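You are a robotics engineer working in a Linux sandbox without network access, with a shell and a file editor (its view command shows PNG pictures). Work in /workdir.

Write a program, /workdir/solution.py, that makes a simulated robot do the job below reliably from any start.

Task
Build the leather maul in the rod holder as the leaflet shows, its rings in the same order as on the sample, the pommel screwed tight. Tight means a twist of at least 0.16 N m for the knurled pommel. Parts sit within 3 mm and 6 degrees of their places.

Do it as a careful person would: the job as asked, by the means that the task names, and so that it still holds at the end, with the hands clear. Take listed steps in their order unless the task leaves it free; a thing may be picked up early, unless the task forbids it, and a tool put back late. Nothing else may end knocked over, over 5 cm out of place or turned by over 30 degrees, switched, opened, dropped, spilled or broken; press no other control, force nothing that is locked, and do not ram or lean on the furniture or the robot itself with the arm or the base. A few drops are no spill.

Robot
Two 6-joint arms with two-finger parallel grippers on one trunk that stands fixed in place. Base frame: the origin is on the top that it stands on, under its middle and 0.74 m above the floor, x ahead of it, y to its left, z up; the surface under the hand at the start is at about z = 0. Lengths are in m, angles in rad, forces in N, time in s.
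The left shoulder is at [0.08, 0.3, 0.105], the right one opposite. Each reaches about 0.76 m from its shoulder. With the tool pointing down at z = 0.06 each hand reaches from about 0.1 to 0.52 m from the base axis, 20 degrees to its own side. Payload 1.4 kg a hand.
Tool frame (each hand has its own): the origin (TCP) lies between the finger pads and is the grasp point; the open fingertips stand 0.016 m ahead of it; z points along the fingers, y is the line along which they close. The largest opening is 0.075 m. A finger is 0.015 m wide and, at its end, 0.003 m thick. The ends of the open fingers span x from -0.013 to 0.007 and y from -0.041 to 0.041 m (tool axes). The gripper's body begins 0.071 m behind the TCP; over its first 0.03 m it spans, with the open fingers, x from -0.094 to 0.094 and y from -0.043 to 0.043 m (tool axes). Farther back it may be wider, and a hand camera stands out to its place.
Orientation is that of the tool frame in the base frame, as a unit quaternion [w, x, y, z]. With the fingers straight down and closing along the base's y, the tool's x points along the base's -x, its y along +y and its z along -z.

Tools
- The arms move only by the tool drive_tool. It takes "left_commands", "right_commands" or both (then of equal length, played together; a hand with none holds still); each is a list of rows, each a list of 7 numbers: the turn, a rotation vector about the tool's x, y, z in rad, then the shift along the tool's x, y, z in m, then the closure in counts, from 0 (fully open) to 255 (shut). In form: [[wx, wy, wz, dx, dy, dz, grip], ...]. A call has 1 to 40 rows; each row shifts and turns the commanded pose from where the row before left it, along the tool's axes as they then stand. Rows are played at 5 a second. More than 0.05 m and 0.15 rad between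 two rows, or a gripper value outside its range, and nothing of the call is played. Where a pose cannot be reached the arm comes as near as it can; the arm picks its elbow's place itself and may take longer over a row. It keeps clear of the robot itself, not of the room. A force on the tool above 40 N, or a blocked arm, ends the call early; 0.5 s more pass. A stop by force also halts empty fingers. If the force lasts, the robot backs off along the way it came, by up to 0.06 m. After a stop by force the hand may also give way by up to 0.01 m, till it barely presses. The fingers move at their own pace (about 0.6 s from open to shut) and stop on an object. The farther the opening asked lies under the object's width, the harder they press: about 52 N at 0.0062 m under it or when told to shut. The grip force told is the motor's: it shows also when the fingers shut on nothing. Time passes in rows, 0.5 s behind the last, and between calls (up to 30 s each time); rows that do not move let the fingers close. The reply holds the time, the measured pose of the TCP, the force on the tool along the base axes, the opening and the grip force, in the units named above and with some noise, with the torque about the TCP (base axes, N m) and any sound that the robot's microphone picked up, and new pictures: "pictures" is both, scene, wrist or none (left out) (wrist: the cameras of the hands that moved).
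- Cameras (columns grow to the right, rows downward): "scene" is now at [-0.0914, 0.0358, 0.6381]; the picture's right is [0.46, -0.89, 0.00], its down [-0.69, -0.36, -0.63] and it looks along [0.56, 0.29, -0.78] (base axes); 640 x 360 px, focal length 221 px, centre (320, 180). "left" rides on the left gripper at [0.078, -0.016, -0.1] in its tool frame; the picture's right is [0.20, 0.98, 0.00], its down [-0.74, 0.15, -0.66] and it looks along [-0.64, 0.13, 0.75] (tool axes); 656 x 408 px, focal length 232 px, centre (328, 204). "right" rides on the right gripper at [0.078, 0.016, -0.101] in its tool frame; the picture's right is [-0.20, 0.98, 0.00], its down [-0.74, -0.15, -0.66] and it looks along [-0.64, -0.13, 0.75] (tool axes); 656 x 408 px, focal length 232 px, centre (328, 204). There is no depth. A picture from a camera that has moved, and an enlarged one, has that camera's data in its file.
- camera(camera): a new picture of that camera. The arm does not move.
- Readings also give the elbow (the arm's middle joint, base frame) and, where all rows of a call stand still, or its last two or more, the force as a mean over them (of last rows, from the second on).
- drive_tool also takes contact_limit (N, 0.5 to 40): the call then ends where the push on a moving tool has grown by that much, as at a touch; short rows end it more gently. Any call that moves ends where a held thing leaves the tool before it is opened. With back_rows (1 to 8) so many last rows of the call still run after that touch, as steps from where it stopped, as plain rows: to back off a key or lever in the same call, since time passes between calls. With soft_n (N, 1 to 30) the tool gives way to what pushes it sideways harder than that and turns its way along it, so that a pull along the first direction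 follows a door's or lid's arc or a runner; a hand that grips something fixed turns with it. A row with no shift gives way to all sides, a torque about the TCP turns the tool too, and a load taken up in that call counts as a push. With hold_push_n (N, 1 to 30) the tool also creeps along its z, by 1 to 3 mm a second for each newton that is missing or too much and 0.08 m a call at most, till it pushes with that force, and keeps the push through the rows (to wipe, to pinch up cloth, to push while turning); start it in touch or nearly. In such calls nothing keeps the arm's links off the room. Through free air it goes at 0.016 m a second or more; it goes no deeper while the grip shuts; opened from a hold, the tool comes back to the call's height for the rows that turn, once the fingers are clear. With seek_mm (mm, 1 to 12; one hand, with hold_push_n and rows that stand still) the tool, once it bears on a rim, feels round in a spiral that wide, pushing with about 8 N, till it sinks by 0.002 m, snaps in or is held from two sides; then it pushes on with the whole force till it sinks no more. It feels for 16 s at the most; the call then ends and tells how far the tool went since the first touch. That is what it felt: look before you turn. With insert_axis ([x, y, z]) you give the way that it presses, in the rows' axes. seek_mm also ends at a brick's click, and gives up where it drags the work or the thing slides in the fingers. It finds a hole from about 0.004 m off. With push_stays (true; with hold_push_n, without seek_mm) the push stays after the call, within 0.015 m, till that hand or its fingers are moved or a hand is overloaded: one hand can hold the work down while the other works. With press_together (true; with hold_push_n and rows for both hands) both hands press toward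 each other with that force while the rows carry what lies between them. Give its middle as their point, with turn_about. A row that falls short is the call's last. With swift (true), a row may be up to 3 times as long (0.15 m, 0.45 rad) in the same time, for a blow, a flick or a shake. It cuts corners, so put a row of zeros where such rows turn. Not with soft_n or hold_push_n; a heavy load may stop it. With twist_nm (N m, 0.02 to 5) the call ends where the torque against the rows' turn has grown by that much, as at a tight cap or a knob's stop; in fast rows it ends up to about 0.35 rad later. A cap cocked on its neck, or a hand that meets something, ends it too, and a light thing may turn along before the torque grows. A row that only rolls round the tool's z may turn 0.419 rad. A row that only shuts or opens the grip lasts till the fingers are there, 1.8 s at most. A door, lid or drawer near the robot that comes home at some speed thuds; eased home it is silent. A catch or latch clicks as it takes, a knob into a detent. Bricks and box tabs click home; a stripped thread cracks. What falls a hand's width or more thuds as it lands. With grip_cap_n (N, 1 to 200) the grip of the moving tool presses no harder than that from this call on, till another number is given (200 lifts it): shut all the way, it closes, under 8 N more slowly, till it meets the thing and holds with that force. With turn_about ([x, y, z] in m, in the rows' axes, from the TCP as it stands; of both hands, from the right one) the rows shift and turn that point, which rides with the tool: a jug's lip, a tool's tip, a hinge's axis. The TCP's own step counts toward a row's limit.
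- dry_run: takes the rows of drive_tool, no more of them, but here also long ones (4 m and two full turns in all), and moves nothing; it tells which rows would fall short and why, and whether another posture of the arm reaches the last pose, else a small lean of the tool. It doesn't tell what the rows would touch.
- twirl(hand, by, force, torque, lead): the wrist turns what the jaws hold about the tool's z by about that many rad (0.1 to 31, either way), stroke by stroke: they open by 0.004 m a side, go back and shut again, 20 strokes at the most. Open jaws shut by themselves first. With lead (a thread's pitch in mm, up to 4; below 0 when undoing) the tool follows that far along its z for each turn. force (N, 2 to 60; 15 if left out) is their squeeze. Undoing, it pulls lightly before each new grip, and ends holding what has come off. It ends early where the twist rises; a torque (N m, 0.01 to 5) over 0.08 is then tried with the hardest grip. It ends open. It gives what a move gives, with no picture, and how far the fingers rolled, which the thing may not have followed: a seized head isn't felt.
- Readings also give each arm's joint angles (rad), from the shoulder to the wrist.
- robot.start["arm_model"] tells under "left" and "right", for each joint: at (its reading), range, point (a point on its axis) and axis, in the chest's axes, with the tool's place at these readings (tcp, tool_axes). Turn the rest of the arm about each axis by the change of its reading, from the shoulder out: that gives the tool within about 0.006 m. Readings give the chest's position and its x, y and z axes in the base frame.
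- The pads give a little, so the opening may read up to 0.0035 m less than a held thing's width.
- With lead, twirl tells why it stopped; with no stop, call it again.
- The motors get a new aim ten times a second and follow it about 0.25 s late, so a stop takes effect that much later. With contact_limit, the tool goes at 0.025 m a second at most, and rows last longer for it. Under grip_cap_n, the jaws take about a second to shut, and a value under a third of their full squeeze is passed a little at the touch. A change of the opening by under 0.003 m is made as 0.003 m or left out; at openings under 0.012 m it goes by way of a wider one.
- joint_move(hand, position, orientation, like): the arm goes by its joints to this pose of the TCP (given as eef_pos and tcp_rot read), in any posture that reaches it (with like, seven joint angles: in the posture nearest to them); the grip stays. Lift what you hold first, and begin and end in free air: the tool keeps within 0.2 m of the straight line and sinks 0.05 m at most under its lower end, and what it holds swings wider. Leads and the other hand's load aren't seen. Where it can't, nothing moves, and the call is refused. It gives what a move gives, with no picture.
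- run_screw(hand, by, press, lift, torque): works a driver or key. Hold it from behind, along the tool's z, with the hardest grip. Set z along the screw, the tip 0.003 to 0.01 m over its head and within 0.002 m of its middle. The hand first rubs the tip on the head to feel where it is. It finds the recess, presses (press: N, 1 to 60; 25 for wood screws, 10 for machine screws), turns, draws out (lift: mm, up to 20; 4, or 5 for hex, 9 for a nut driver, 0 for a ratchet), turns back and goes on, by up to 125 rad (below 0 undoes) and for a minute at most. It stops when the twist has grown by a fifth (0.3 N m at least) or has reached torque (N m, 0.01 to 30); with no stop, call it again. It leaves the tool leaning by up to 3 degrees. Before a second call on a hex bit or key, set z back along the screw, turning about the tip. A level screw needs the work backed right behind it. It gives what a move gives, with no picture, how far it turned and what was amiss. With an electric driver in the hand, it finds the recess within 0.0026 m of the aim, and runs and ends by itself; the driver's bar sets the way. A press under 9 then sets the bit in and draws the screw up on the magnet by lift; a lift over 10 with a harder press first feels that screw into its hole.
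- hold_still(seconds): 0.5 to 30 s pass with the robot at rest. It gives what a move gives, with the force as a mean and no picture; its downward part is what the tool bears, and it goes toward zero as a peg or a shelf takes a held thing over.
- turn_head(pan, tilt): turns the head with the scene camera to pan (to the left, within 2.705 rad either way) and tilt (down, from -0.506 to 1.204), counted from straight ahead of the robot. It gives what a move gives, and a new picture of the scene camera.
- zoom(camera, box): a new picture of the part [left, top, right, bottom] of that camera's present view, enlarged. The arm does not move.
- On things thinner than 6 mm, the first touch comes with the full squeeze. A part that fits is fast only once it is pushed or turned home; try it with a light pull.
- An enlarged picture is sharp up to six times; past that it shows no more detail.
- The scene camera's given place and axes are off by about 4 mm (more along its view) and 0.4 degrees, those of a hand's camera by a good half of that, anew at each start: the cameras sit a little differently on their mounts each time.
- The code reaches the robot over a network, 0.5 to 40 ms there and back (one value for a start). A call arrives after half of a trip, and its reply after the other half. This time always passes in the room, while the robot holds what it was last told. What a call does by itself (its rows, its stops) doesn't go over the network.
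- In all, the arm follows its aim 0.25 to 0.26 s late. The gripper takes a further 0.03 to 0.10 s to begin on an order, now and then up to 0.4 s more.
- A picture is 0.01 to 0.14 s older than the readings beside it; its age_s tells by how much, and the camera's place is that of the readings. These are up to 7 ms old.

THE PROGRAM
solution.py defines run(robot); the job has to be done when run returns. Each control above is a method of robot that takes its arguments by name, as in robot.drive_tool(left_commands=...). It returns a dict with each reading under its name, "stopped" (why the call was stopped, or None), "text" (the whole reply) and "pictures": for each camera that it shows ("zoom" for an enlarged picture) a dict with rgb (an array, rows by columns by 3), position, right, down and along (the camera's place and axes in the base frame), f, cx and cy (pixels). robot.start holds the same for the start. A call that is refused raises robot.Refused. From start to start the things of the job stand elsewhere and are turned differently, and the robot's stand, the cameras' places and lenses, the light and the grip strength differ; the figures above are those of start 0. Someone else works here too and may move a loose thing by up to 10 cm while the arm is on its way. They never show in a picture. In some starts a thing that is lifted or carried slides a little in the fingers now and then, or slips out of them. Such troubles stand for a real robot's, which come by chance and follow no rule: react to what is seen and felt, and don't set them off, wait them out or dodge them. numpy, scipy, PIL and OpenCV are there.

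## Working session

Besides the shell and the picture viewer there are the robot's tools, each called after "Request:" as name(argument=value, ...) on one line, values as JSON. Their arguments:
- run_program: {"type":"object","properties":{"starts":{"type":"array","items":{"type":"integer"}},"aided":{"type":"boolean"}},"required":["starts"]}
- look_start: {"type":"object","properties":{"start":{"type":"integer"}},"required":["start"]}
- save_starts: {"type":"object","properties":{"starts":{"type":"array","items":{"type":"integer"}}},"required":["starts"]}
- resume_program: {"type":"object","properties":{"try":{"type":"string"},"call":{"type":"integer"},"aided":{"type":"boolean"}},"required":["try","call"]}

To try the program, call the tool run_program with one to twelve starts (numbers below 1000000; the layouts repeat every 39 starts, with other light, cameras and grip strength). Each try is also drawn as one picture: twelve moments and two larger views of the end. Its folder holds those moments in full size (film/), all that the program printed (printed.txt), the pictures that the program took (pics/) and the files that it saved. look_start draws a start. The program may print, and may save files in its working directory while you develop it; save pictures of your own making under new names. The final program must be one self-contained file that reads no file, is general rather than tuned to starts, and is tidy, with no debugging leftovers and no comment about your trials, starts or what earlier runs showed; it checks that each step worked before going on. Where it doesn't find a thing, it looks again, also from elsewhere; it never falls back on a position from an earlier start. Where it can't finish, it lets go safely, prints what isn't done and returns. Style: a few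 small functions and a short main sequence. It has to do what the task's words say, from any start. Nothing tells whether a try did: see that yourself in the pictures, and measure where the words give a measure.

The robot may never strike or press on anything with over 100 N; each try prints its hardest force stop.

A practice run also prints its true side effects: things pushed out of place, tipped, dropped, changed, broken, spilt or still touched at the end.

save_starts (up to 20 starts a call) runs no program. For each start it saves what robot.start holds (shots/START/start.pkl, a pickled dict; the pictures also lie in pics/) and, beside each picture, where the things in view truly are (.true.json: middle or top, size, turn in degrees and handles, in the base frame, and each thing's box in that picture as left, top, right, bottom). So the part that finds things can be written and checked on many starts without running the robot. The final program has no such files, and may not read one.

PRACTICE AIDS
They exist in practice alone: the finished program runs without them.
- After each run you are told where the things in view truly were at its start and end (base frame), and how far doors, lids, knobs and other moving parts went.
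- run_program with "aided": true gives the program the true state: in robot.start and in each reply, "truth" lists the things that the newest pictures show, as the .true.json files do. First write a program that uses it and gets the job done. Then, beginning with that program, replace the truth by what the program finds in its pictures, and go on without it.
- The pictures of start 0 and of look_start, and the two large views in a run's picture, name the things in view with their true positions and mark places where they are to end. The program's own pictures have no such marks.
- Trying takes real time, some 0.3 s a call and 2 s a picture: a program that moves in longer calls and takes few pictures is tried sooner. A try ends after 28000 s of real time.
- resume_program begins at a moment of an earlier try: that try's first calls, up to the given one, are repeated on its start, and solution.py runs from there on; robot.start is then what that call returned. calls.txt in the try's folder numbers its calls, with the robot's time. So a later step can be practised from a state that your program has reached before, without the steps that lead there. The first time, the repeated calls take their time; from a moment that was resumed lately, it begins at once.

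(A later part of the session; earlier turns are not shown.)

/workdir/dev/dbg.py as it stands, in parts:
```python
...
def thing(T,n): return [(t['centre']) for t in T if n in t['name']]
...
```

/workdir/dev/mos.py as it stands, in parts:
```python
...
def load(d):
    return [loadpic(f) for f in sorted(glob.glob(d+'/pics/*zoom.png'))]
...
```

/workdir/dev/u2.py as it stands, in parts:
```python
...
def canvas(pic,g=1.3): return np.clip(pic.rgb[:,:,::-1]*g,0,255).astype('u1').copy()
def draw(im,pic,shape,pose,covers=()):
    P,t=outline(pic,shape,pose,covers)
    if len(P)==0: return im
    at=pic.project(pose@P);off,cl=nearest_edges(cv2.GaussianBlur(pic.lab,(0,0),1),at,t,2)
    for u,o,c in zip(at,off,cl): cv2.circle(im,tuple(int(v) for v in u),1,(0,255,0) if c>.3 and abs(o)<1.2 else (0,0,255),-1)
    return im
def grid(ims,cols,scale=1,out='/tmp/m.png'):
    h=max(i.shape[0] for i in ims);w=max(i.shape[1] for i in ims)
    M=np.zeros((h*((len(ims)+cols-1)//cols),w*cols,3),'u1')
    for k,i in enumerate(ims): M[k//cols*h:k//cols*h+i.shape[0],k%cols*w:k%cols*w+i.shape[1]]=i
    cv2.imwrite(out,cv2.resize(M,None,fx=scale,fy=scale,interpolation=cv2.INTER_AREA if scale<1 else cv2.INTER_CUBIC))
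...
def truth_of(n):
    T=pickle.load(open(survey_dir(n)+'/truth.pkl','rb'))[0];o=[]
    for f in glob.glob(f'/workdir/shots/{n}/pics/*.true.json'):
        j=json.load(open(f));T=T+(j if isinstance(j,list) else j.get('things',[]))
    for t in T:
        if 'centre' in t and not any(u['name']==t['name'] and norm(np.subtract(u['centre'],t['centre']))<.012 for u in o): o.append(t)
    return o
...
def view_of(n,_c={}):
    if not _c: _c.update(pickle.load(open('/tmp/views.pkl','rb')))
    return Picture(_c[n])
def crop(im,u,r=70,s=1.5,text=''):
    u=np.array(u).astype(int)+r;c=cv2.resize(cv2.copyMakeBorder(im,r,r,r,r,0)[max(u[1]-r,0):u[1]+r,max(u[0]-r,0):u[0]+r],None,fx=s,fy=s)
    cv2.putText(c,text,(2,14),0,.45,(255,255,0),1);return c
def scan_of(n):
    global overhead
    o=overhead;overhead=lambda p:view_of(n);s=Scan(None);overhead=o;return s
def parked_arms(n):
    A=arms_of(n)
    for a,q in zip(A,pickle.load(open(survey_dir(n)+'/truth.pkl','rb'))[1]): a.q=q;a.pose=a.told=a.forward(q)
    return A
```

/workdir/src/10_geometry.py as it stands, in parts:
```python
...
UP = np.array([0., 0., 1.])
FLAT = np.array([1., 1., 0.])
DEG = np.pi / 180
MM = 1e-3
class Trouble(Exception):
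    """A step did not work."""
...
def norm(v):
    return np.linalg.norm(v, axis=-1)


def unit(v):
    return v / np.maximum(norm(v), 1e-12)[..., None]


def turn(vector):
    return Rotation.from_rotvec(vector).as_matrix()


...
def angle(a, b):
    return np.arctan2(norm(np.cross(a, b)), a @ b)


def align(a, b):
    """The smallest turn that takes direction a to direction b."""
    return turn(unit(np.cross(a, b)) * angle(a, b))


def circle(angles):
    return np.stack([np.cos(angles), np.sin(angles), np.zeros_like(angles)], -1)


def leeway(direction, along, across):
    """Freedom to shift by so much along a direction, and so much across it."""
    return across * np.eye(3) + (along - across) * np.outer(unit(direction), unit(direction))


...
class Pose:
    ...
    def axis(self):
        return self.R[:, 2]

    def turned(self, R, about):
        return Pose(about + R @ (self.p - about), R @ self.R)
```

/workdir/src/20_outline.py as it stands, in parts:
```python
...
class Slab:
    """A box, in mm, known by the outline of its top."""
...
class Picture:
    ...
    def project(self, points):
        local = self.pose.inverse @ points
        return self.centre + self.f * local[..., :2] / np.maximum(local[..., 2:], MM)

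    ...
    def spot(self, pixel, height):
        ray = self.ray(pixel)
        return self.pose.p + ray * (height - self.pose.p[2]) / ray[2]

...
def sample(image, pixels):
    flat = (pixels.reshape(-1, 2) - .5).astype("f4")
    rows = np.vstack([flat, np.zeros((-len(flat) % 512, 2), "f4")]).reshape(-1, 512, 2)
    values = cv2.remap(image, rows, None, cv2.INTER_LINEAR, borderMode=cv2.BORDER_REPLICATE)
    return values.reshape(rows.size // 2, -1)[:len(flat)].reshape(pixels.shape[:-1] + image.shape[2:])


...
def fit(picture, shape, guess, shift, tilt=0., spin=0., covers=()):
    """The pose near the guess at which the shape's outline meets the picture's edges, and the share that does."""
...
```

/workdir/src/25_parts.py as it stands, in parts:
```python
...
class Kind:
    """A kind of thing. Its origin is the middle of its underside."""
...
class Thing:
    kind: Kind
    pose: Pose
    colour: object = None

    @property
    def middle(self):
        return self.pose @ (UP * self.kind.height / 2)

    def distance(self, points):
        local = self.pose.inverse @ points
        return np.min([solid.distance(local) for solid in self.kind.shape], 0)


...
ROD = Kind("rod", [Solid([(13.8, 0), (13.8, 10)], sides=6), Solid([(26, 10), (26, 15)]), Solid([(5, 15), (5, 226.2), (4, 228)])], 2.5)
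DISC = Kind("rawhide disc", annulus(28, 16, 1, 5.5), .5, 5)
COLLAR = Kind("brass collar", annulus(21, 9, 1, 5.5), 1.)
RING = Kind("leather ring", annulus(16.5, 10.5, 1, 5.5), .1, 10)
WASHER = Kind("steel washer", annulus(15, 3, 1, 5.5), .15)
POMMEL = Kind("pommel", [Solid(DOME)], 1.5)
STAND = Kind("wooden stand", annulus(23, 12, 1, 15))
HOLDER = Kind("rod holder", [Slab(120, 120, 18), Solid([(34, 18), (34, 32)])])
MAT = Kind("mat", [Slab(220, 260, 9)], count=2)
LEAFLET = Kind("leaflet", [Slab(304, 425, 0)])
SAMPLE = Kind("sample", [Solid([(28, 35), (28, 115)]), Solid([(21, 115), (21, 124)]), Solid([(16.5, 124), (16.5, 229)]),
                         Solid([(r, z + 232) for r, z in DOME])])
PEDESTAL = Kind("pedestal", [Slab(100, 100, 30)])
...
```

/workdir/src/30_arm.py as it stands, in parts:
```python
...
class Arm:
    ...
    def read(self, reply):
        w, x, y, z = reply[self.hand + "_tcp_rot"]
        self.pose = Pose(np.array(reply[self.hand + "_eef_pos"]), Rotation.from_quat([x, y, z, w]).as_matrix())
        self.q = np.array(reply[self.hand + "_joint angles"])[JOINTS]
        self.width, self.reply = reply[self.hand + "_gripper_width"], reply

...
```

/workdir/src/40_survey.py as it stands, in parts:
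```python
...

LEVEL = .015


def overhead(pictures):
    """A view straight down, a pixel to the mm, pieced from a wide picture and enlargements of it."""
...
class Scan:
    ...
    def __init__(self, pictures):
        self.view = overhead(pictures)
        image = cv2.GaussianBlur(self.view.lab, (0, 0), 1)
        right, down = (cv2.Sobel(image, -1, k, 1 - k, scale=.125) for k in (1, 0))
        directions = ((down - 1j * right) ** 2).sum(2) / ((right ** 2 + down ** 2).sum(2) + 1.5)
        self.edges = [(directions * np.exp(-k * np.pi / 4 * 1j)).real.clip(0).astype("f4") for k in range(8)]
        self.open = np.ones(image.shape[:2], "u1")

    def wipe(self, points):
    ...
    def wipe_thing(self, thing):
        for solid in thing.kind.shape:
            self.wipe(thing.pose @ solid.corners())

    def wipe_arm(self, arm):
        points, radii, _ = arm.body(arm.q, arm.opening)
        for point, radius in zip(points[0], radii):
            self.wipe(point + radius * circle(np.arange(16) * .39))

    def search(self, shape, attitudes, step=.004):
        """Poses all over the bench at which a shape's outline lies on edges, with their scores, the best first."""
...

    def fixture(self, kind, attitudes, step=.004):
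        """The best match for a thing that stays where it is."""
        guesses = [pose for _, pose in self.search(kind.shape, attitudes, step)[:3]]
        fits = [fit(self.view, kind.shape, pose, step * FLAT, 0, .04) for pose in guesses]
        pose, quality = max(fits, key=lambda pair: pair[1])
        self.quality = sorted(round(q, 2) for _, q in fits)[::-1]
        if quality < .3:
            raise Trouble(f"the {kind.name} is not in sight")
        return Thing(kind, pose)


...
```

View /tmp/m.png

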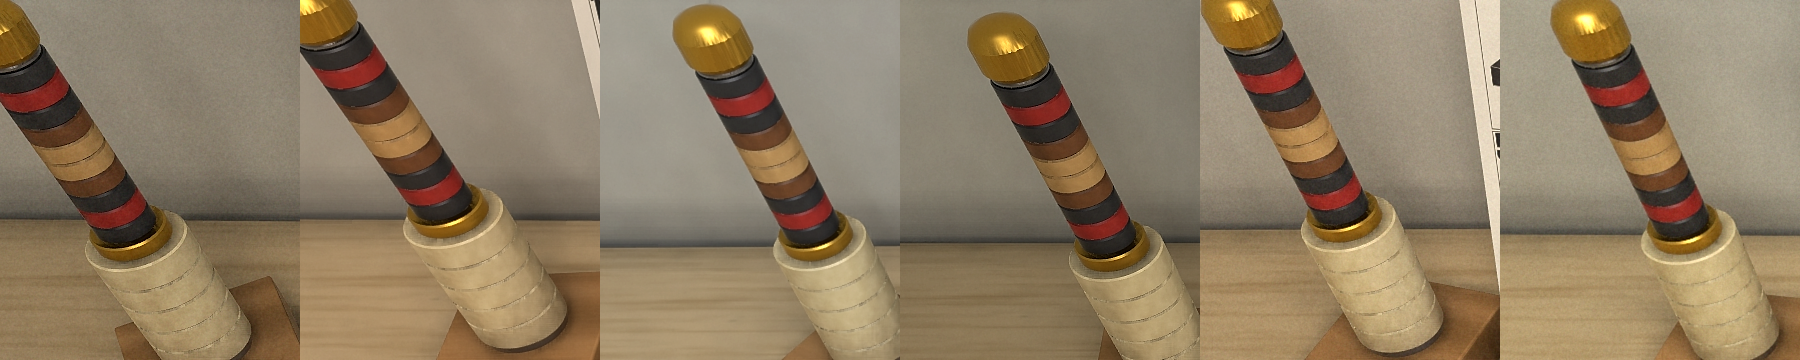

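```bash
cd /workdir; python - <<'E'
s=open('src/40_survey.py').read()
s=s[:s.index('    def fixture(self')]
s=s.replace('''        self.open = np.ones(image.shape[:2], "u1")
''','''        self.open = (self.view.rgb.max(2) > 0).astype("u1")
''')
s+='''    def fixtures(self, kind, attitudes, step=.004):
        """The best matches for a kind of thing that stands flat on the bench."""
        fits = [fit(self.view, kind.shape, pose, step * FLAT, 0, .04 * (len(attitudes) > 1))
                for _, pose in self.search(kind.shape, attitudes, step)[:2 + 2 * kind.count]]
        found = []
        for pose, quality in sorted(fits, key=lambda pair: -pair[1]):
            if quality > .28 and all(norm(pose.p - other.pose.p) > 1.5 * kind.radius for other in found):
                found.append(Thing(kind, pose, quality=quality))
        if len(found) < kind.count:
            raise Trouble(f"the {kind.name} is not in sight")
        return found[:kind.count]


def headings(first, last, step, pose=Pose(np.zeros(3))):
    return [pose.turned(turn(UP * yaw * DEG), np.zeros(3)) for yaw in range(first, last, step)]


def box(name, low, high):
    low, high = np.array(low), np.array(high)
    return Thing(Kind(name, [Slab(*(high - low) / MM)]), Pose(np.r_[(low + high)[:2] / 2, low[2]]))


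def find_top(view):
    """The far left and the near right corner of the wooden top, and the pixels that show paper."""
    lab = cv2.blur(view.lab, (5, 5))
    wood = np.median(lab[550:700, 700:1000], (0, 1))
    top = cv2.erode((norm(lab[..., 1:] - wood[1:]) < .33 * norm(wood[1:])).astype("u1"), np.ones((5, 5)))
    corner = view.spot(np.array([np.argmax(top.mean(0) > .12), np.argmax(top.mean(1) > .05)]) - 2, 0)
    return corner, corner - BENCH, (lab[..., 0] > wood[0]) & (norm(lab[..., 1:]) < .6 * norm(wood[1:]))


def find_leaflet(scan, paper):
    patches, _ = ndimage.label(cv2.morphologyEx(paper * scan.open, cv2.MORPH_CLOSE, np.ones((7, 7))))
    pixels = np.argwhere(patches == np.bincount(patches[patches > 0]).argmax())[:, ::-1]
    left, right = (scan.view.spot(pixels[(pixels @ [side, 2]).argmax()], 0) for side in (-1, 1))
    R = align(np.array([0., 1., 0.]), left - right) @ turn([0, -60 * DEG, 0])
    return Thing(LEAFLET, Pose((left + right) / 2 + R[:, 0] * .152, R))


def lying(kind, low, high, step):
    """Attitudes of a thing on its side, resting on two of its rims (radius, height)."""
    slope = np.arctan2(low[0] - high[0], high[1] - low[1])
    R = turn([0, np.pi / 2 + slope, 0])
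    return headings(0, 360, step, Pose(-UP * (R @ [low[0], 0, low[1]])[2], R))


def ground(things, point):
    """The height of the bench, or of a mat or plate, under a point."""
    return max(thing.kind.shape[0].height * MM * (thing.distance(point * FLAT + UP * MM) < 0) for thing in things
               if thing.kind in (MAT, HOLDER, PEDESTAL))


def settle(scan, fixed, kind, guess, above=0.):
    """Fits a part where a search has seen it, resting on whatever is there."""
    view, around = scan.view, circle(np.arange(12) * np.pi / 6) * kind.radius * .9
    pixel, level = view.project(guess @ (UP * kind.height)), 0.
    for _ in range(2):
        place = view.spot(pixel, level + above + kind.height) - UP * kind.height
        heights = np.array([ground(fixed, place + offset) for offset in around])
        level = heights.max() if heights.mean() > .55 * heights.max() else .6 * heights.max()
    tilt = .25 if 0 < heights.mean() < .8 * heights.max() else .01
    pose, quality = fit(view, kind.shape, Pose(place), leeway(place - view.pose.p, .0005, .003), tilt)
    return Thing(kind, pose, quality=quality)


def find_parts(scan, fixed, wanted):
    """The round things that lie flat or lean on an edge."""
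    seen = [settle(scan, fixed, kind, pose, PEG * (kind is WASHER))
            for kind in wanted for score, pose in scan.search(kind.shape, [Pose(UP * (.005 + PEG * (kind is WASHER)))])[:kind.count + 3] if score > .4]
    found = []
    for part in sorted(seen, key=lambda part: -part.quality):
        if all(norm(part.middle - other.middle) > .02 for other in found) and sum(other.kind is part.kind for other in found) < part.kind.count:
            found.append(part)
    return found
'''
s=s.replace('LEVEL = .015\n','LEVEL = .015\nPEG = .0105\nBENCH = np.array([.9, 1.16, 0])\n')
open('src/40_survey.py','w').write(s)
s=open('src/25_parts.py').read()
s=s.replace("    colour: object = None\n","    colour: object = None\n    quality: float = 1.\n")
open('src/25_parts.py','w').write(s)
E
cat > dev/d5.py <<'E'
from u2 import *
import time
for n in map(int,sys.argv[1:]):
    t0=time.time();s=scan_of(n);TT=truth_of(n);H=np.array([t['centre'] for t in TT if t['name']=='rod holder'][0])*FLAT;o=[]
    far,near,paper=find_top(s.view)
    s.open[:]=0;cv2.rectangle(s.open,*[tuple(s.view.project(c).astype(int).tolist()) for c in(far+[.3,0,0],near)],1,-1)
    for a in parked_arms(n): s.wipe_arm(a)
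    k=s.open.copy();s.open[:int(s.view.project(far)[1])]=0
    fixed=[find_leaflet(s,paper)];s.open=k;s.wipe_thing(fixed[0])
    fixed+=s.fixtures(HOLDER,headings(-45,45,15));s.wipe_thing(fixed[1])
    try: fixed+=s.fixtures(SAMPLE,headings(0,1,1));s.wipe_thing(fixed[2]);o.append('S%s %.2f'%(((fixed[2].pose.p-H)[:2]*1e3).round(),fixed[2].quality))
    except Trouble as e: o.append(str(e))
    fixed+=s.fixtures(MAT,headings(-90,90,5),.008)
    o+=['M%s %.2f'%(((m.pose.p-H)[:2]*1e3).round(),m.quality) for m in fixed[-2:]]
    P=find_parts(s,fixed,[DISC,COLLAR,RING,WASHER,POMMEL,STAND]);off=fixed[1].pose.p-H
    for kind in(DISC,COLLAR,RING,WASHER,POMMEL,STAND):
        Q=[p for p in P if p.kind is kind];o.append('%s %d q%s'%(kind.name[-4:],len(Q),[round(p.quality,2) for p in Q][-2:]))
    for t in TT:
        if t['name'] in('rawhide disc','brass collar','leather ring'):
            p=min(P,key=lambda p:norm(p.middle-off-t['centre']));d=p.middle-off-t['centre'];tl=angle(p.pose.axis,UP)/DEG;tt=min(t['tilt'],180-t['tilt'])
            if p.kind.name!=t['name'] or norm(d)>.008 or abs(tl-tt)>8: o.append('\n     !%s %s tilt %d: %s %s tilt %d q%.2f'%(t['name'],t['centre'],tt,p.kind.name,(d*1e3).round(),tl,p.quality))
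    print(n,*o,'%.0fs'%(time.time()-t0),flush=True)
    pickle.dump(([(t.kind.name,t.pose.p,t.pose.R,t.quality) for t in fixed+P],far),open(f'/tmp/fix{n}.pkl','wb'))
E
cd dev; export OMP_NUM_THREADS=1; (python d5.py $(seq 0 19) > /tmp/a.txt 2>&1 &  python d5.py $(seq 20 38) > /tmp/b.txt 2>&1; wait); cat /tmp/a.txt /tmp/b.txt | tr -s ' ' | tr -d ','
```

```text
0 S[294. 334.] 0.38 M[ 30. -217.] 0.55 M[ 21. 246.] 0.45 disc 5 q[0.78 0.7] llar 1 q[0.8] ring 10 q[0.69 0.55] sher 0 q[] mmel 0 q[] tand 1 q[0.43] 
 !rawhide disc [0.306 0.688 0.008] tilt 0: rawhide disc [1. 8. 1.] tilt 0 q0.70 
 !brass collar [0.405 0.668 0.005] tilt 0: brass collar [ 2. 8. -0.] tilt 0 q0.80 
 !leather ring [0.415 -0.026 0.01] tilt 17: leather ring [-65. 45. 5.] tilt 0 q0.75 13s
1 S[283. 294.] 0.62 M[ 25. -233.] 0.66 M[ 23. 232.] 0.57 disc 5 q[0.8 0.74] llar 1 q[0.83] ring 10 q[0.79 0.78] sher 0 q[] mmel 1 q[0.55] tand 1 q[0.58] 
 !leather ring [0.213 -0.278 0.011] tilt 25: leather ring [-1. 1. 1.] tilt 14 q0.78 12s
2 S[280. 268.] 0.44 M[ 14. 226.] 0.63 M[ 20. -238.] 0.55 disc 5 q[0.72 0.61] llar 1 q[0.77] ring 10 q[0.75 0.73] sher 0 q[] mmel 0 q[] tand 1 q[0.32] 
 !rawhide disc [0.493 0.642 0.008] tilt 0: rawhide disc [-6. -6. 0.] tilt 0 q0.61 12s
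3 S[297. 313.] 0.43 M[ 22. 238.] 0.53 M[ 29. -238.] 0.50 disc 5 q[0.72 0.68] llar 1 q[0.82] ring 10 q[0.73 0.72] sher 0 q[] mmel 1 q[0.82] tand 1 q[0.49] 
 !leather ring [0.256 -0.247 0.014] tilt 0: leather ring [-0. -4. 1.] tilt 34 q0.72 13s
Traceback (most recent call last):
 File "/workdir/dev/d5.py" line 13 in <module>
 fixed+=s.fixtures(MATheadings(-90905).008)
 ~~~~~~~~~~^^^^^^^^^^^^^^^^^^^^^^^^^^^^^
 File "/workdir/src/40_survey.py" line 87 in fixtures
 raise Trouble(f"the {kind.name} is not in sight")
u2.Trouble: the mat is not in sight
20 S[292. 307.] 0.66 M[ 16. 237.] 0.75 M[ 25. -222.] 0.59 disc 5 q[0.75 0.69] llar 1 q[0.81] ring 10 q[0.72 0.72] sher 0 q[] mmel 1 q[0.47] tand 1 q[0.47] 
 !leather ring [0.185 0.032 0.014] tilt 0: leather ring [-1. -0. 1.] tilt 19 q0.72 13s
21 S[273. 306.] 0.47 M[ 20. 234.] 0.71 M[ 17. -237.] 0.57 disc 5 q[0.65 0.58] llar 1 q[0.78] ring 10 q[0.75 0.74] sher 0 q[] mmel 0 q[] tand 1 q[0.47] 13s
22 S[269. 274.] 0.63 M[ 17. 241.] 0.70 M[ 20. -229.] 0.61 disc 5 q[0.74 0.71] llar 1 q[0.86] ring 10 q[0.65 0.55] sher 0 q[] mmel 0 q[] tand 1 q[0.55] 13s
23 S[295. 304.] 0.33 M[ 19. 235.] 0.72 M[ 21. -237.] 0.56 disc 5 q[0.74 0.54] llar 0 q[] ring 10 q[0.77 0.77] sher 0 q[] mmel 1 q[0.54] tand 1 q[0.45] 
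 !brass collar [0.137 0.437 0.005] tilt 0: rawhide disc [115. -85. 14.] tilt 0 q0.80 13s
24 S[284. 300.] 0.42 M[ 19. 235.] 0.60 M[ 17. -232.] 0.52 disc 5 q[0.67 0.67] llar 1 q[0.79] ring 10 q[0.69 0.67] sher 0 q[] mmel 0 q[] tand 1 q[0.45] 12s
25 S[267. 307.] 0.62 M[ 16. 239.] 0.75 M[ 24. -233.] 0.72 disc 5 q[0.73 0.71] llar 1 q[0.82] ring 10 q[0.66 0.55] sher 0 q[] mmel 1 q[0.62] tand 1 q[0.56] 
 !leather ring [0.243 -0.153 0.014] tilt 0: leather ring [-2. -1. 2.] tilt 26 q0.76 12s
26 S[262. 286.] 0.66 M[ 8. 240.] 0.74 M[ 15. -222.] 0.53 disc 5 q[0.81 0.64] llar 1 q[0.86] ring 10 q[0.76 0.71] sher 0 q[] mmel 0 q[] tand 1 q[0.55] 
 !leather ring [0.229 -0.059 0.014] tilt 0: leather ring [-1. -0. 2.] tilt 23 q0.71 12s
27 S[239. 265.] 0.69 M[ 15. 236.] 0.54 M[ 16. -233.] 0.48 disc 5 q[0.8 0.41] llar 1 q[0.86] ring 10 q[0.78 0.73] sher 0 q[] mmel 1 q[0.47] tand 1 q[0.59] 
 !rawhide disc [0.153 0.378 0.008] tilt 0: rawhide disc [101. -77. 10.] tilt 0 q0.84 13s
28 S[272. 275.] 0.58 M[ 22. -232.] 0.71 M[ 21. 239.] 0.67 disc 5 q[0.81 0.72] llar 1 q[0.82] ring 10 q[0.76 0.76] sher 0 q[] mmel 1 q[0.75] tand 1 q[0.51] 12s
29 S[298. 315.] 0.48 M[ 18. -233.] 0.63 M[ 20. 237.] 0.50 disc 5 q[0.79 0.78] llar 1 q[0.81] ring 10 q[0.76 0.74] sher 0 q[] mmel 0 q[] tand 1 q[0.48] 12s
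30 S[272. 274.] 0.61 M[ 32. -232.] 0.63 M[ 47. 215.] 0.47 disc 5 q[0.8 0.79] llar 1 q[0.59] ring 10 q[0.75 0.55] sher 0 q[] mmel 1 q[0.58] tand 0 q[] 
 !brass collar [0.458 0.087 0.009] tilt 14: brass collar [-7. 3. 4.] tilt 0 q0.59 
 !leather ring [0.143 -0.377 0.005] tilt 0: leather ring [ 85. 138. 7.] tilt 26 q0.75 12s
31 S[262. 315.] 0.30 M[ 19. 236.] 0.46 M[ 20. -237.] 0.41 disc 5 q[0.76 0.65] llar 0 q[] ring 10 q[0.61 0.53] sher 0 q[] mmel 0 q[] tand 1 q[0.41] 
 !leather ring [0.443 -0.033 0.013] tilt 32: leather ring [ 59. -55. -7.] tilt 0 q0.72 
 !brass collar [0.134 0.403 0.005] tilt 0: rawhide disc [118. 30. 13.] tilt 0 q0.76 12s
32 S[259. 312.] 0.52 M[ 29. 240.] 0.61 M[ 31. -224.] 0.51 disc 5 q[0.78 0.72] llar 1 q[0.83] ring 10 q[0.76 0.74] sher 0 q[] mmel 1 q[0.51] tand 1 q[0.42] 12s
33 S[275. 299.] 0.51 M[ 15. 234.] 0.71 M[ 13. -232.] 0.57 disc 5 q[0.71 0.7] llar 1 q[0.82] ring 10 q[0.75 0.7] sher 0 q[] mmel 0 q[] tand 1 q[0.56] 13s
34 S[246. 297.] 0.55 M[ 20. 235.] 0.64 M[ 19. -234.] 0.50 disc 5 q[0.61 0.57] llar 1 q[0.82] ring 10 q[0.74 0.71] sher 0 q[] mmel 0 q[] tand 1 q[0.45] 
 !rawhide disc [0.193 0.47 0.013] tilt 10: rawhide disc [-0. -1. 1.] tilt 1 q0.61 
 !leather ring [0.225 -0.109 0.014] tilt 0: leather ring [-1. 1. 1.] tilt 25 q0.71 13s
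35 S[264. 308.] 0.54 M[ 21. 237.] 0.74 M[ 20. -235.] 0.61 disc 5 q[0.7 0.6] llar 1 q[0.81] ring 10 q[0.73 0.72] sher 0 q[] mmel 0 q[] tand 1 q[0.45] 12s
36 S[249. 275.] 0.57 M[ 21. 225.] 0.63 M[ 19. -234.] 0.47 disc 4 q[0.77 0.64] llar 1 q[0.5] ring 10 q[0.66 0.64] sher 0 q[] mmel 0 q[] tand 1 q[0.58] 
 !rawhide disc [0.035 0.454 0.008] tilt 0: rawhide disc [125. -7. 6.] tilt 13 q0.80 
 !brass collar [0.401 0.469 0.01] tilt 17: wooden stand [-46. 62. 5.] tilt 0 q0.58 
 !leather ring [0.264 -0.151 0.014] tilt 0: leather ring [-2. 4. -0.] tilt 15 q0.64 13s
37 S[263. 304.] 0.68 M[ 22. -234.] 0.55 M[ 23. 238.] 0.50 disc 5 q[0.79 0.67] llar 1 q[0.83] ring 10 q[0.77 0.75] sher 0 q[] mmel 0 q[] tand 1 q[0.44] 12s
38 S[261. 304.] 0.55 M[ 12. 231.] 0.77 M[ 12. -229.] 0.64 disc 5 q[0.79 0.67] llar 0 q[] ring 10 q[0.77 0.76] sher 0 q[] mmel 1 q[0.44] tand 1 q[0.65] 
 !leather ring [0.397 -0.28 0.005] tilt 0: leather ring [-2. 8. 0.] tilt 0 q0.79 
 !leather ring [0.507 -0.309 0.005] tilt 0: leather ring [-5. 9. 2.] tilt 0 q0.82 
 !brass collar [0.183 0.37 0.005] tilt 0: rawhide disc [ 72. -120. 12.] tilt 0 q0.83 12s
```

```bash
cd /workdir; cat >> dev/u2.py <<'E'
KINDS={k.name:k for k in(ROD,DISC,COLLAR,RING,WASHER,POMMEL,STAND,HOLDER,MAT,LEAFLET,SAMPLE,PEDESTAL)}
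def saved(n):
    T,far=pickle.load(open(f'/tmp/fix{n}.pkl','rb'));return [Thing(KINDS[k],Pose(p,R),quality=q) for k,p,R,q in T],far
E
cat > dev/d6.py <<'E'
from u2 import *
ims=[]
for n in (0,2,21,22,24,26,29,31):
    s=scan_of(n);T,far=saved(n);H=[t for t in T if t.kind is HOLDER][0].pose.p;v=s.view
    g=Pose(H+[.094,.155,.0195]);p,q=fit(v,WASHER.shape,g,.004*FLAT);p2,q2=fit(v,WASHER.shape,g,.004*np.ones(3))
    r=s.search(WASHER.shape,[Pose(UP*.0155)]);sc=[(k,round(float(a),2)) for k,(a,b) in enumerate(r) if norm((b.p-p.p)*FLAT)<.015]
    big=cv2.resize(canvas(v,1.2),None,fx=1,fy=1);ims.append(crop(big,v.project(p.p),32,3.4,'%d %.2f %s'%(n,q,sc)))
    lab=cv2.blur(v.lab,(15,15));gold=lab[...,2]*(np.arange(800)[:,None]>230)*(np.arange(1700)>v.project(H)[0]-100)-lab[...,1];u=np.unravel_index(gold.argmax(),gold.shape)[::-1]
    g=v.spot(np.array(u),.02)*FLAT;p,q=fit(v,POMMEL.shape,Pose(g+[0,0,.004]),.004*FLAT)
    r=s.search(POMMEL.shape,[Pose(UP*.005)]);sc=[(k,round(float(a),2)) for k,(a,b) in enumerate(r) if norm((b.p-p.p)*FLAT)<.015]
    ims.append(crop(draw(big,v,POMMEL.shape,p),u,32,3.4,'%.2f %s'%(q,sc)))
grid(ims[::2]+ims[1::2],8,1)
E
cd dev; rm -f /tmp/m.png; python d6.py
```

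```text
(no output)
```

View /tmp/m.png

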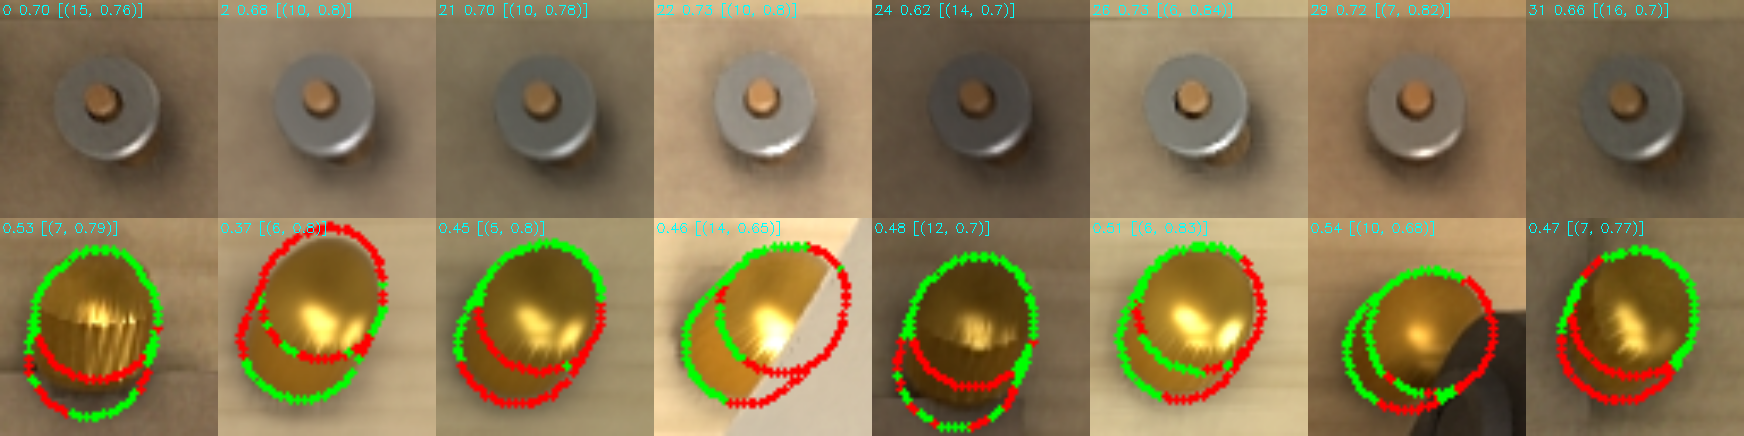

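```bash
cd /workdir; python - <<'E'
s=open('src/40_survey.py').read()
s=s[:s.index('def ground(')]
s+='''def ground(fixed, points):
    """The height of the bench, or of a mat or a plate, under some points."""
    return np.max([thing.kind.shape[0].height * MM * (thing.distance(points * FLAT + UP * MM) < 0)
                   for thing in fixed if thing.kind in (MAT, HOLDER, PEDESTAL)], 0)


def resting(fixed, kind, place):
    """How a round thing can rest at a place: flat, or leaning on an edge."""
    around = circle(np.arange(36) * np.pi / 18)
    radius = kind.shape[0].r[0]
    heights = ground(fixed, place + radius * around)
    step, share = heights.max(), np.mean(heights > 0)
    poses = [Pose(place * FLAT + UP * (level + PEG * (kind is WASHER))) for level in set(heights)]
    if 0 < share < .7:
        slope = np.arcsin(min(step / radius / (1 + max(np.cos(np.pi * share), 0)), .7))
        poses.append(Pose(place * FLAT + UP * radius * np.sin(slope), turn(np.cross(unit(heights @ around), UP) * slope)))
    return poses


def colour(picture, points, wood):
    """The logarithm of a surface's colour against the wood's: red to green, green to blue, and a third of its lightness."""
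    rgb = np.median(sample(picture.rgb.astype("f4"), picture.project(points)), 0)
    r, g, b = np.log((rgb + 8) / (wood + 8))
    return np.array([r - g, g - b, g / 3])


def settle(scan, fixed, kind, guess):
    """Fits a part where a search has seen it, resting on whatever is there."""
    view, top = scan.view, UP * kind.height
    pixel, fits = view.project(guess @ top), []
    for pose in resting(fixed, kind, guess.p):
        pose += view.spot(pixel, (pose @ top)[2]) - pose @ top
        fits.append(fit(view, kind.shape, pose, .003 * FLAT, .06 * (pose.axis[2] < 1)))
    pose, quality = max(fits, key=lambda pair: pair[1] - .03 * (pair[0].axis[2] < 1))
    face = pose @ (top + circle(np.arange(24) * .26) * kind.radius * .72)
    return Thing(kind, pose, colour(view, face, scan.wood), quality)


def find_parts(scan, fixed, wanted):
    """The round things that lie flat or lean on an edge."""
    hits = [(score, kind, pose) for kind in wanted for score, pose in scan.search(kind.shape, [Pose(UP * (.005 + PEG * (kind is WASHER)))])]
    seen = [settle(scan, fixed, kind, pose) for score, kind, pose in hits
            if score > .45 and all(score > other - .1 for other, _, near in hits if norm((near.p - pose.p) * FLAT) < .025)]
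    found = []
    for part in sorted(seen, key=lambda part: -part.quality):
        if all(norm(part.middle - other.middle) > .025 for other in found):
            found.append(part)
    return found
'''
s=s.replace('''        self.open = (self''','''        self.wood = np.median(self.view.rgb[550:700, 700:1000], (0, 1))
        self.open = (self''')
open('src/40_survey.py','w').write(s)
s=open('dev/d5.py').read()
s=s.replace("fixed+=s.fixtures(MAT,headings(-90,90,5),.008)","""try: fixed+=s.fixtures(MAT,headings(-90,90,5),.008)
    except Trouble: print(n,[(round(float(a),2),(b.p-H).round(3)) for a,b in s.search(MAT.shape,headings(-90,90,5),.008)[:6]]);continue""")
s=s.replace("t.quality) for t in fixed+P]","t.quality,t.colour) for t in fixed+P]").replace("off=fixed[1].pose.p-H","off=fixed[1].pose.p-H;o=[]").replace("norm(d)>.008","norm(d)>.011")
open('dev/d5.py','w').write(s)
s=open('dev/u2.py').read()
s=s.replace("Pose(p,R),quality=q) for k,p,R,q in T]","Pose(p,R),c,q) for k,p,R,q,c in T]")
open('dev/u2.py','w').write(s)
E
cd dev; export OMP_NUM_THREADS=1; (python d5.py $(seq 0 19) > /tmp/a.txt 2>&1 &  python d5.py $(seq 20 38) > /tmp/b.txt 2>&1; wait); cat /tmp/a.txt /tmp/b.txt | tr -s ' ' | tr -d ',' | sed 's/0\././g'
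```

```text
0 disc 6 q[.68 .4] llar 2 q[.8 .38] ring 11 q[.67 .54] sher 10 q[.28 .27] mmel 1 q[.64] tand 0 q[] 22s
1 disc 6 q[.74 .33] llar 1 q[.83] ring 11 q[.79 .54] sher 4 q[.62 .29] mmel 4 q[.34 .29] tand 0 q[] 18s
2 disc 6 q[.6 .35] llar 1 q[.76] ring 10 q[.75 .72] sher 3 q[.48 .35] mmel 0 q[] tand 0 q[] 
 !leather ring [.254 -.196 .014] tilt 0: leather ring [ 8. 1. -9.] tilt 0 q.76 13s
3 disc 5 q[.72 .67] llar 2 q[.82 .31] ring 11 q[.73 .37] sher 11 q[.3 .29] mmel 2 q[.81 .36] tand 0 q[] 17s
4 [(.67 array([.03 .24 . ])) (.64 array([.06 .  . ])) (.57 array([ .04 -.24 . ])) (.56 array([ .06 -.22 . ])) (.51 array([.02 .  . ])) (.49 array([.02 .22 . ]))]
5 disc 6 q[.49 .34] llar 1 q[.82] ring 10 q[.73 .69] sher 7 q[.33 .3] mmel 1 q[.65] tand 0 q[] 
 !rawhide disc [.412 .478 .013] tilt 11: rawhide disc [1. 7. -5.] tilt 0 q.49 16s
6 disc 5 q[.74 .39] llar 1 q[.78] ring 10 q[.73 .68] sher 8 q[.36 .36] mmel 1 q[.73] tand 0 q[] 
 !rawhide disc [.142 .377 .008] tilt 0: rawhide disc [-14. 122. .] tilt 0 q.74 15s
7 disc 5 q[.78 .68] llar 1 q[.81] ring 12 q[.49 .35] sher 7 q[.31 .26] mmel 3 q[.46 .29] tand 0 q[] 
 !leather ring [.468 .018 .01] tilt 18: leather ring [ 5. -1. -5.] tilt 0 q.51 17s
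8 disc 6 q[.69 .33] llar 1 q[.79] ring 10 q[.72 .68] sher 6 q[.36 .29] mmel 1 q[.57] tand 0 q[] 15s
9 disc 6 q[.5 .35] llar 1 q[.84] ring 11 q[.74 .35] sher 6 q[.51 .36] mmel 1 q[.71] tand 0 q[] 16s
10 disc 5 q[.67 .64] llar 1 q[.81] ring 11 q[.75 .39] sher 10 q[.36 .29] mmel 4 q[.36 .22] tand 0 q[] 16s
11 disc 7 q[.47 .32] llar 1 q[.79] ring 11 q[.73 .38] sher 8 q[.36 .29] mmel 2 q[.64 .36] tand 1 q[.3] 20s
12 disc 6 q[.59 .39] llar 1 q[.81] ring 12 q[.45 .36] sher 5 q[.5 .36] mmel 1 q[.77] tand 0 q[] 16s
13 disc 5 q[.66 .38] llar 1 q[.8] ring 9 q[.74 .69] sher 6 q[.36 .24] mmel 4 q[.42 .35] tand 0 q[] 
 !leather ring [.224 .045 .012] tilt 30: pommel [-3. -2. 2.] tilt 0 q.60 
 !rawhide disc [.147 .386 .008] tilt 0: rawhide disc [106. -83. 9.] tilt 0 q.80 14s
14 disc 6 q[.7 .38] llar 1 q[.82] ring 10 q[.73 .62] sher 8 q[.36 .35] mmel 1 q[.54] tand 0 q[] 
 !brass collar [.435 .184 .014] tilt 0: brass collar [ 8. 3. -9.] tilt 0 q.82 
 !leather ring [.435 -.317 .014] tilt 0: leather ring [ 6. -4. -9.] tilt 0 q.82 
 !leather ring [.425 -.398 .014] tilt 0: leather ring [ 6. -5. -9.] tilt 0 q.82 18s
15 disc 6 q[.65 .31] llar 1 q[.84] ring 11 q[.71 .36] sher 7 q[.36 .23] mmel 1 q[.47] tand 0 q[] 14s
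16 disc 7 q[.38 .29] llar 1 q[.78] ring 10 q[.75 .74] sher 10 q[.34 .27] mmel 2 q[.62 .34] tand 1 q[.28] 16s
17 disc 6 q[.65 .37] llar 1 q[.79] ring 11 q[.73 .47] sher 6 q[.35 .26] mmel 1 q[.29] tand 1 q[.41] 15s
18 disc 5 q[.75 .74] llar 1 q[.82] ring 11 q[.73 .35] sher 8 q[.36 .28] mmel 2 q[.68 .38] tand 0 q[] 22s
19 disc 6 q[.71 .39] llar 1 q[.81] ring 11 q[.73 .31] sher 6 q[.36 .36] mmel 2 q[.49 .37] tand 0 q[] 17s
20 disc 6 q[.69 .39] llar 1 q[.8] ring 11 q[.69 .44] sher 6 q[.36 .34] mmel 1 q[.47] tand 0 q[] 19s
21 disc 6 q[.58 .36] llar 1 q[.79] ring 10 q[.75 .74] sher 8 q[.36 .36] mmel 1 q[.51] tand 0 q[] 17s
22 disc 7 q[.38 .32] llar 1 q[.86] ring 10 q[.65 .48] sher 13 q[.32 .26] mmel 2 q[.44 .25] tand 1 q[.31] 
 !brass collar [.43 .234 .014] tilt 0: brass collar [ 5. 4. -9.] tilt 0 q.86 
 !leather ring [.258 -.402 .014] tilt 0: leather ring [ 8. -5. -9.] tilt 0 q.65 20s
23 disc 6 q[.54 .44] llar 1 q[.7] ring 10 q[.77 .77] sher 9 q[.35 .29] mmel 1 q[.54] tand 0 q[] 17s
24 disc 6 q[.66 .33] llar 1 q[.79] ring 10 q[.7 .69] sher 6 q[.35 .35] mmel 1 q[.59] tand 0 q[] 14s
25 disc 6 q[.7 .4] llar 1 q[.81] ring 9 q[.69 .66] sher 12 q[.31 .27] mmel 1 q[.61] tand 2 q[.34 .28] 16s
26 disc 6 q[.64 .26] llar 2 q[.85 .38] ring 12 q[.45 .36] sher 8 q[.35 .22] mmel 3 q[.37 .34] tand 1 q[.3] 20s
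27 disc 7 q[.35 .23] llar 1 q[.84] ring 10 q[.78 .78] sher 9 q[.32 .31] mmel 3 q[.38 .28] tand 0 q[] 
 !rawhide disc [.153 .378 .008] tilt 0: rawhide disc [102. -77. 9.] tilt 0 q.84 20s
28 disc 7 q[.43 .31] llar 1 q[.83] ring 12 q[.5 .38] sher 7 q[.37 .32] mmel 2 q[.79 .37] tand 1 q[.29] 17s
29 disc 6 q[.78 .42] llar 1 q[.81] ring 10 q[.76 .75] sher 8 q[.36 .33] mmel 1 q[.57] tand 1 q[.31] 14s
30 disc 6 q[.78 .48] llar 1 q[.59] ring 9 q[.78 .76] sher 7 q[.36 .29] mmel 3 q[.46 .27] tand 1 q[.34] 
 !brass collar [.458 .087 .009] tilt 14: brass collar [-7. 3. 5.] tilt 0 q.59 
 !leather ring [.143 -.377 .005] tilt 0: leather ring [ 87. 137. 5.] tilt 21 q.76 16s
31 disc 5 q[.74 .65] llar 0 q[] ring 11 q[.61 .34] sher 8 q[.32 .32] mmel 2 q[.74 .39] tand 0 q[] 
 !brass collar [.134 .403 .005] tilt 0: rawhide disc [118. 31. 12.] tilt 0 q.75 16s
32 disc 6 q[.71 .37] llar 1 q[.83] ring 10 q[.75 .73] sher 5 q[.43 .39] mmel 4 q[.46 .45] tand 0 q[] 16s
33 disc 6 q[.69 .39] llar 1 q[.83] ring 10 q[.75 .74] sher 7 q[.35 .24] mmel 2 q[.52 .32] tand 1 q[.3] 17s
34 disc 6 q[.55 .33] llar 1 q[.82] ring 12 q[.52 .36] sher 4 q[.56 .36] mmel 2 q[.59 .34] tand 0 q[] 
 !brass collar [.433 .425 .014] tilt 0: brass collar [ 8. 6. -9.] tilt 0 q.82 17s
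35 disc 5 q[.69 .62] llar 1 q[.82] ring 11 q[.72 .5] sher 10 q[.31 .28] mmel 1 q[.71] tand 0 q[] 16s
36 disc 4 q[.77 .64] llar 2 q[.83 .44] ring 10 q[.74 .63] sher 5 q[.36 .35] mmel 5 q[.31 .28] tand 1 q[.31] 
 !rawhide disc [.035 .454 .008] tilt 0: rawhide disc [125. -7. 6.] tilt 13 q.80 23s
37 disc 6 q[.68 .42] llar 1 q[.84] ring 12 q[.54 .38] sher 8 q[.3 .24] mmel 1 q[.75] tand 0 q[] 20s
38 disc 7 q[.36 .32] llar 1 q[.83] ring 10 q[.77 .76] sher 7 q[.36 .36] mmel 2 q[.39 .36] tand 2 q[.59 .33] 17s
```

```bash
cd /workdir/dev; cat > d7.py <<'E'
from u2 import *
import collections
C=collections.defaultdict(list)
for n in range(39):
    T,far=(saved(n) if n!=4 else ([],0));v=view_of(n);wood=np.median(v.rgb[550:700,700:1000],(0,1)).astype(float)
    for t in T:
        if t.kind is MAT: C['mat'].append(colour(v,t.pose@(np.random.rand(200,3)*[.2,.24,0]-[.1,.12,-.009]),wood))
        elif t.kind is HOLDER:
            H=t.pose.p
            C['boss'].append(colour(v,t.pose@(circle(np.arange(24)*.26)*.025+UP*.032),wood))
            for d in([.2,.45,0],[-.1,.5,0],[.25,-.45,0],[-.1,-.5,0]): C['wood'].append(colour(v,H+d+np.random.rand(100,3)*[.06,.06,0],wood))
            p,q=fit(v,STAND.shape,Pose(H+[.094,.33,.009]),.006*FLAT);C['stand'].append(colour(v,p@(circle(np.arange(24)*.26)*.019+UP*.012),wood))
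        elif t.colour is not None and t.quality>.56:
            k=t.kind.name;c=t.colour
            if t.kind is RING: k+=' black' if c[1]<-.2 and c[0]<.3 else ' red' if c[0]>.65 else ' brown' if c[2]<-.15 else ' tan'
            C[k].append(c)
    for t in truth_of(n):
        if t['name']=='maul rod' and t['tilt']<5 and T:
            f=np.array(t['centre'])-UP*.114;p,q=fit(v,ROD.shape,Pose(f),.006*FLAT);C['flange'].append(colour(v,p@(circle(np.arange(24)*.26)*.019+UP*.015),wood));C['rodq'].append([q,0,0])
for k,c in C.items(): print('%-20s'%k,len(c),*np.percentile(c,[0,5,50,95,100],axis=0).T)
E
python d7.py | sed 's/0\././g'
```

```text
boss                 38 [-.12 -.11 -.1  -.09 -.08] [-.22 -.22 -.21 -.19 -.19] [-.13 -.12 -.11 -.1  -.09]
wood                 152 [-.13 -.09  .    .02  .03] [-.28 -.19  .    .02  .03] [-.4  -.07 -.04  .03  .12]
stand                38 [-.1   .14  .16  .18  .18] [-.2   .14  .18  .2   .2 ] [-.16 -.14 -.12 -.11 -.1 ]
mat                  76 [-.    .    .02  .03  .04] [-.06 -.06 -.05 -.03 -.02] [-.14 -.13 -.1  -.08 -.05]
leather ring red     74 [.68 .73 .88 .95 .97] [-.22 -.21 -.18 -.15 -.12] [-.42 -.4  -.36 -.3  -.29]
brass collar         37 [.13 .13 .15 .2  .2 ] [.65 .67 .71 .82 .87] [-.21 -.2  -.17 -.14 -.14]
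rawhide disc         182 [-.05 -.05 -.03 -.02 -.02] [-.03 -.01  .01  .02  .03] [-.01 -.    .02  .05  .07]
leather ring tan     76 [.08 .09 .11 .12 .13] [.11 .15 .18 .2  .21] [-.1  -.07 -.04 -.02  .  ]
leather ring black   147 [-.15 -.13 -.11 -.09 -.08] [-.28 -.27 -.25 -.23 -.21] [-.42 -.39 -.34 -.3  -.26]
leather ring brown   78 [-.08  .17  .25  .27  .63] [-.25 -.05  .08  .14  .15] [-.35 -.29 -.26 -.22 -.17]
steel washer         84 [-.1  -.1  -.06  .11  .13] [-.21 -.2   .02  .18  .2 ] [-.34 -.33 -.16 -.03 -.  ]
pommel               23 [-.1   .    .03  .15  .17] [-.23 -.    .16  .63  .77] [-.2  -.16 -.08 -.02 -.02]
flange               30 [-.12 -.11 -.1  -.08 -.  ] [-.22 -.22 -.2  -.18 -.06] [-.24 -.18 -.16 -.13 -.08]
rodq                 30 [.43 .53 .67 .75 .76] [. . . . .] [. . . . .]
wooden stand         1 [.16 .16 .16 .16 .16] [.15 .15 .15 .15 .15] [-.12 -.12 -.12 -.12 -.12]
```

```bash
cd /workdir/dev; rm -f /tmp/m.png; python -c "
from u2 import *
ims=[]
for n in (4,30,5,31,22,13):
    v=view_of(n);wood=np.median(v.rgb[550:700,700:1000],(0,1)).astype(float)
    r,g,b=np.log((cv2.blur(v.rgb.astype('f4'),(5,5))+8)/(wood+8)).transpose(2,0,1);F=np.dstack([r-g,g-b,g/3])
    m=norm((F-[.02,-.055,-.1])*[1,1.3,.8])<.055
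    ims.append(np.dstack([m*255]*3).astype('u1')[150:700,100:1600])
grid(ims,2,.42)
"
```

```text
(no output)
```

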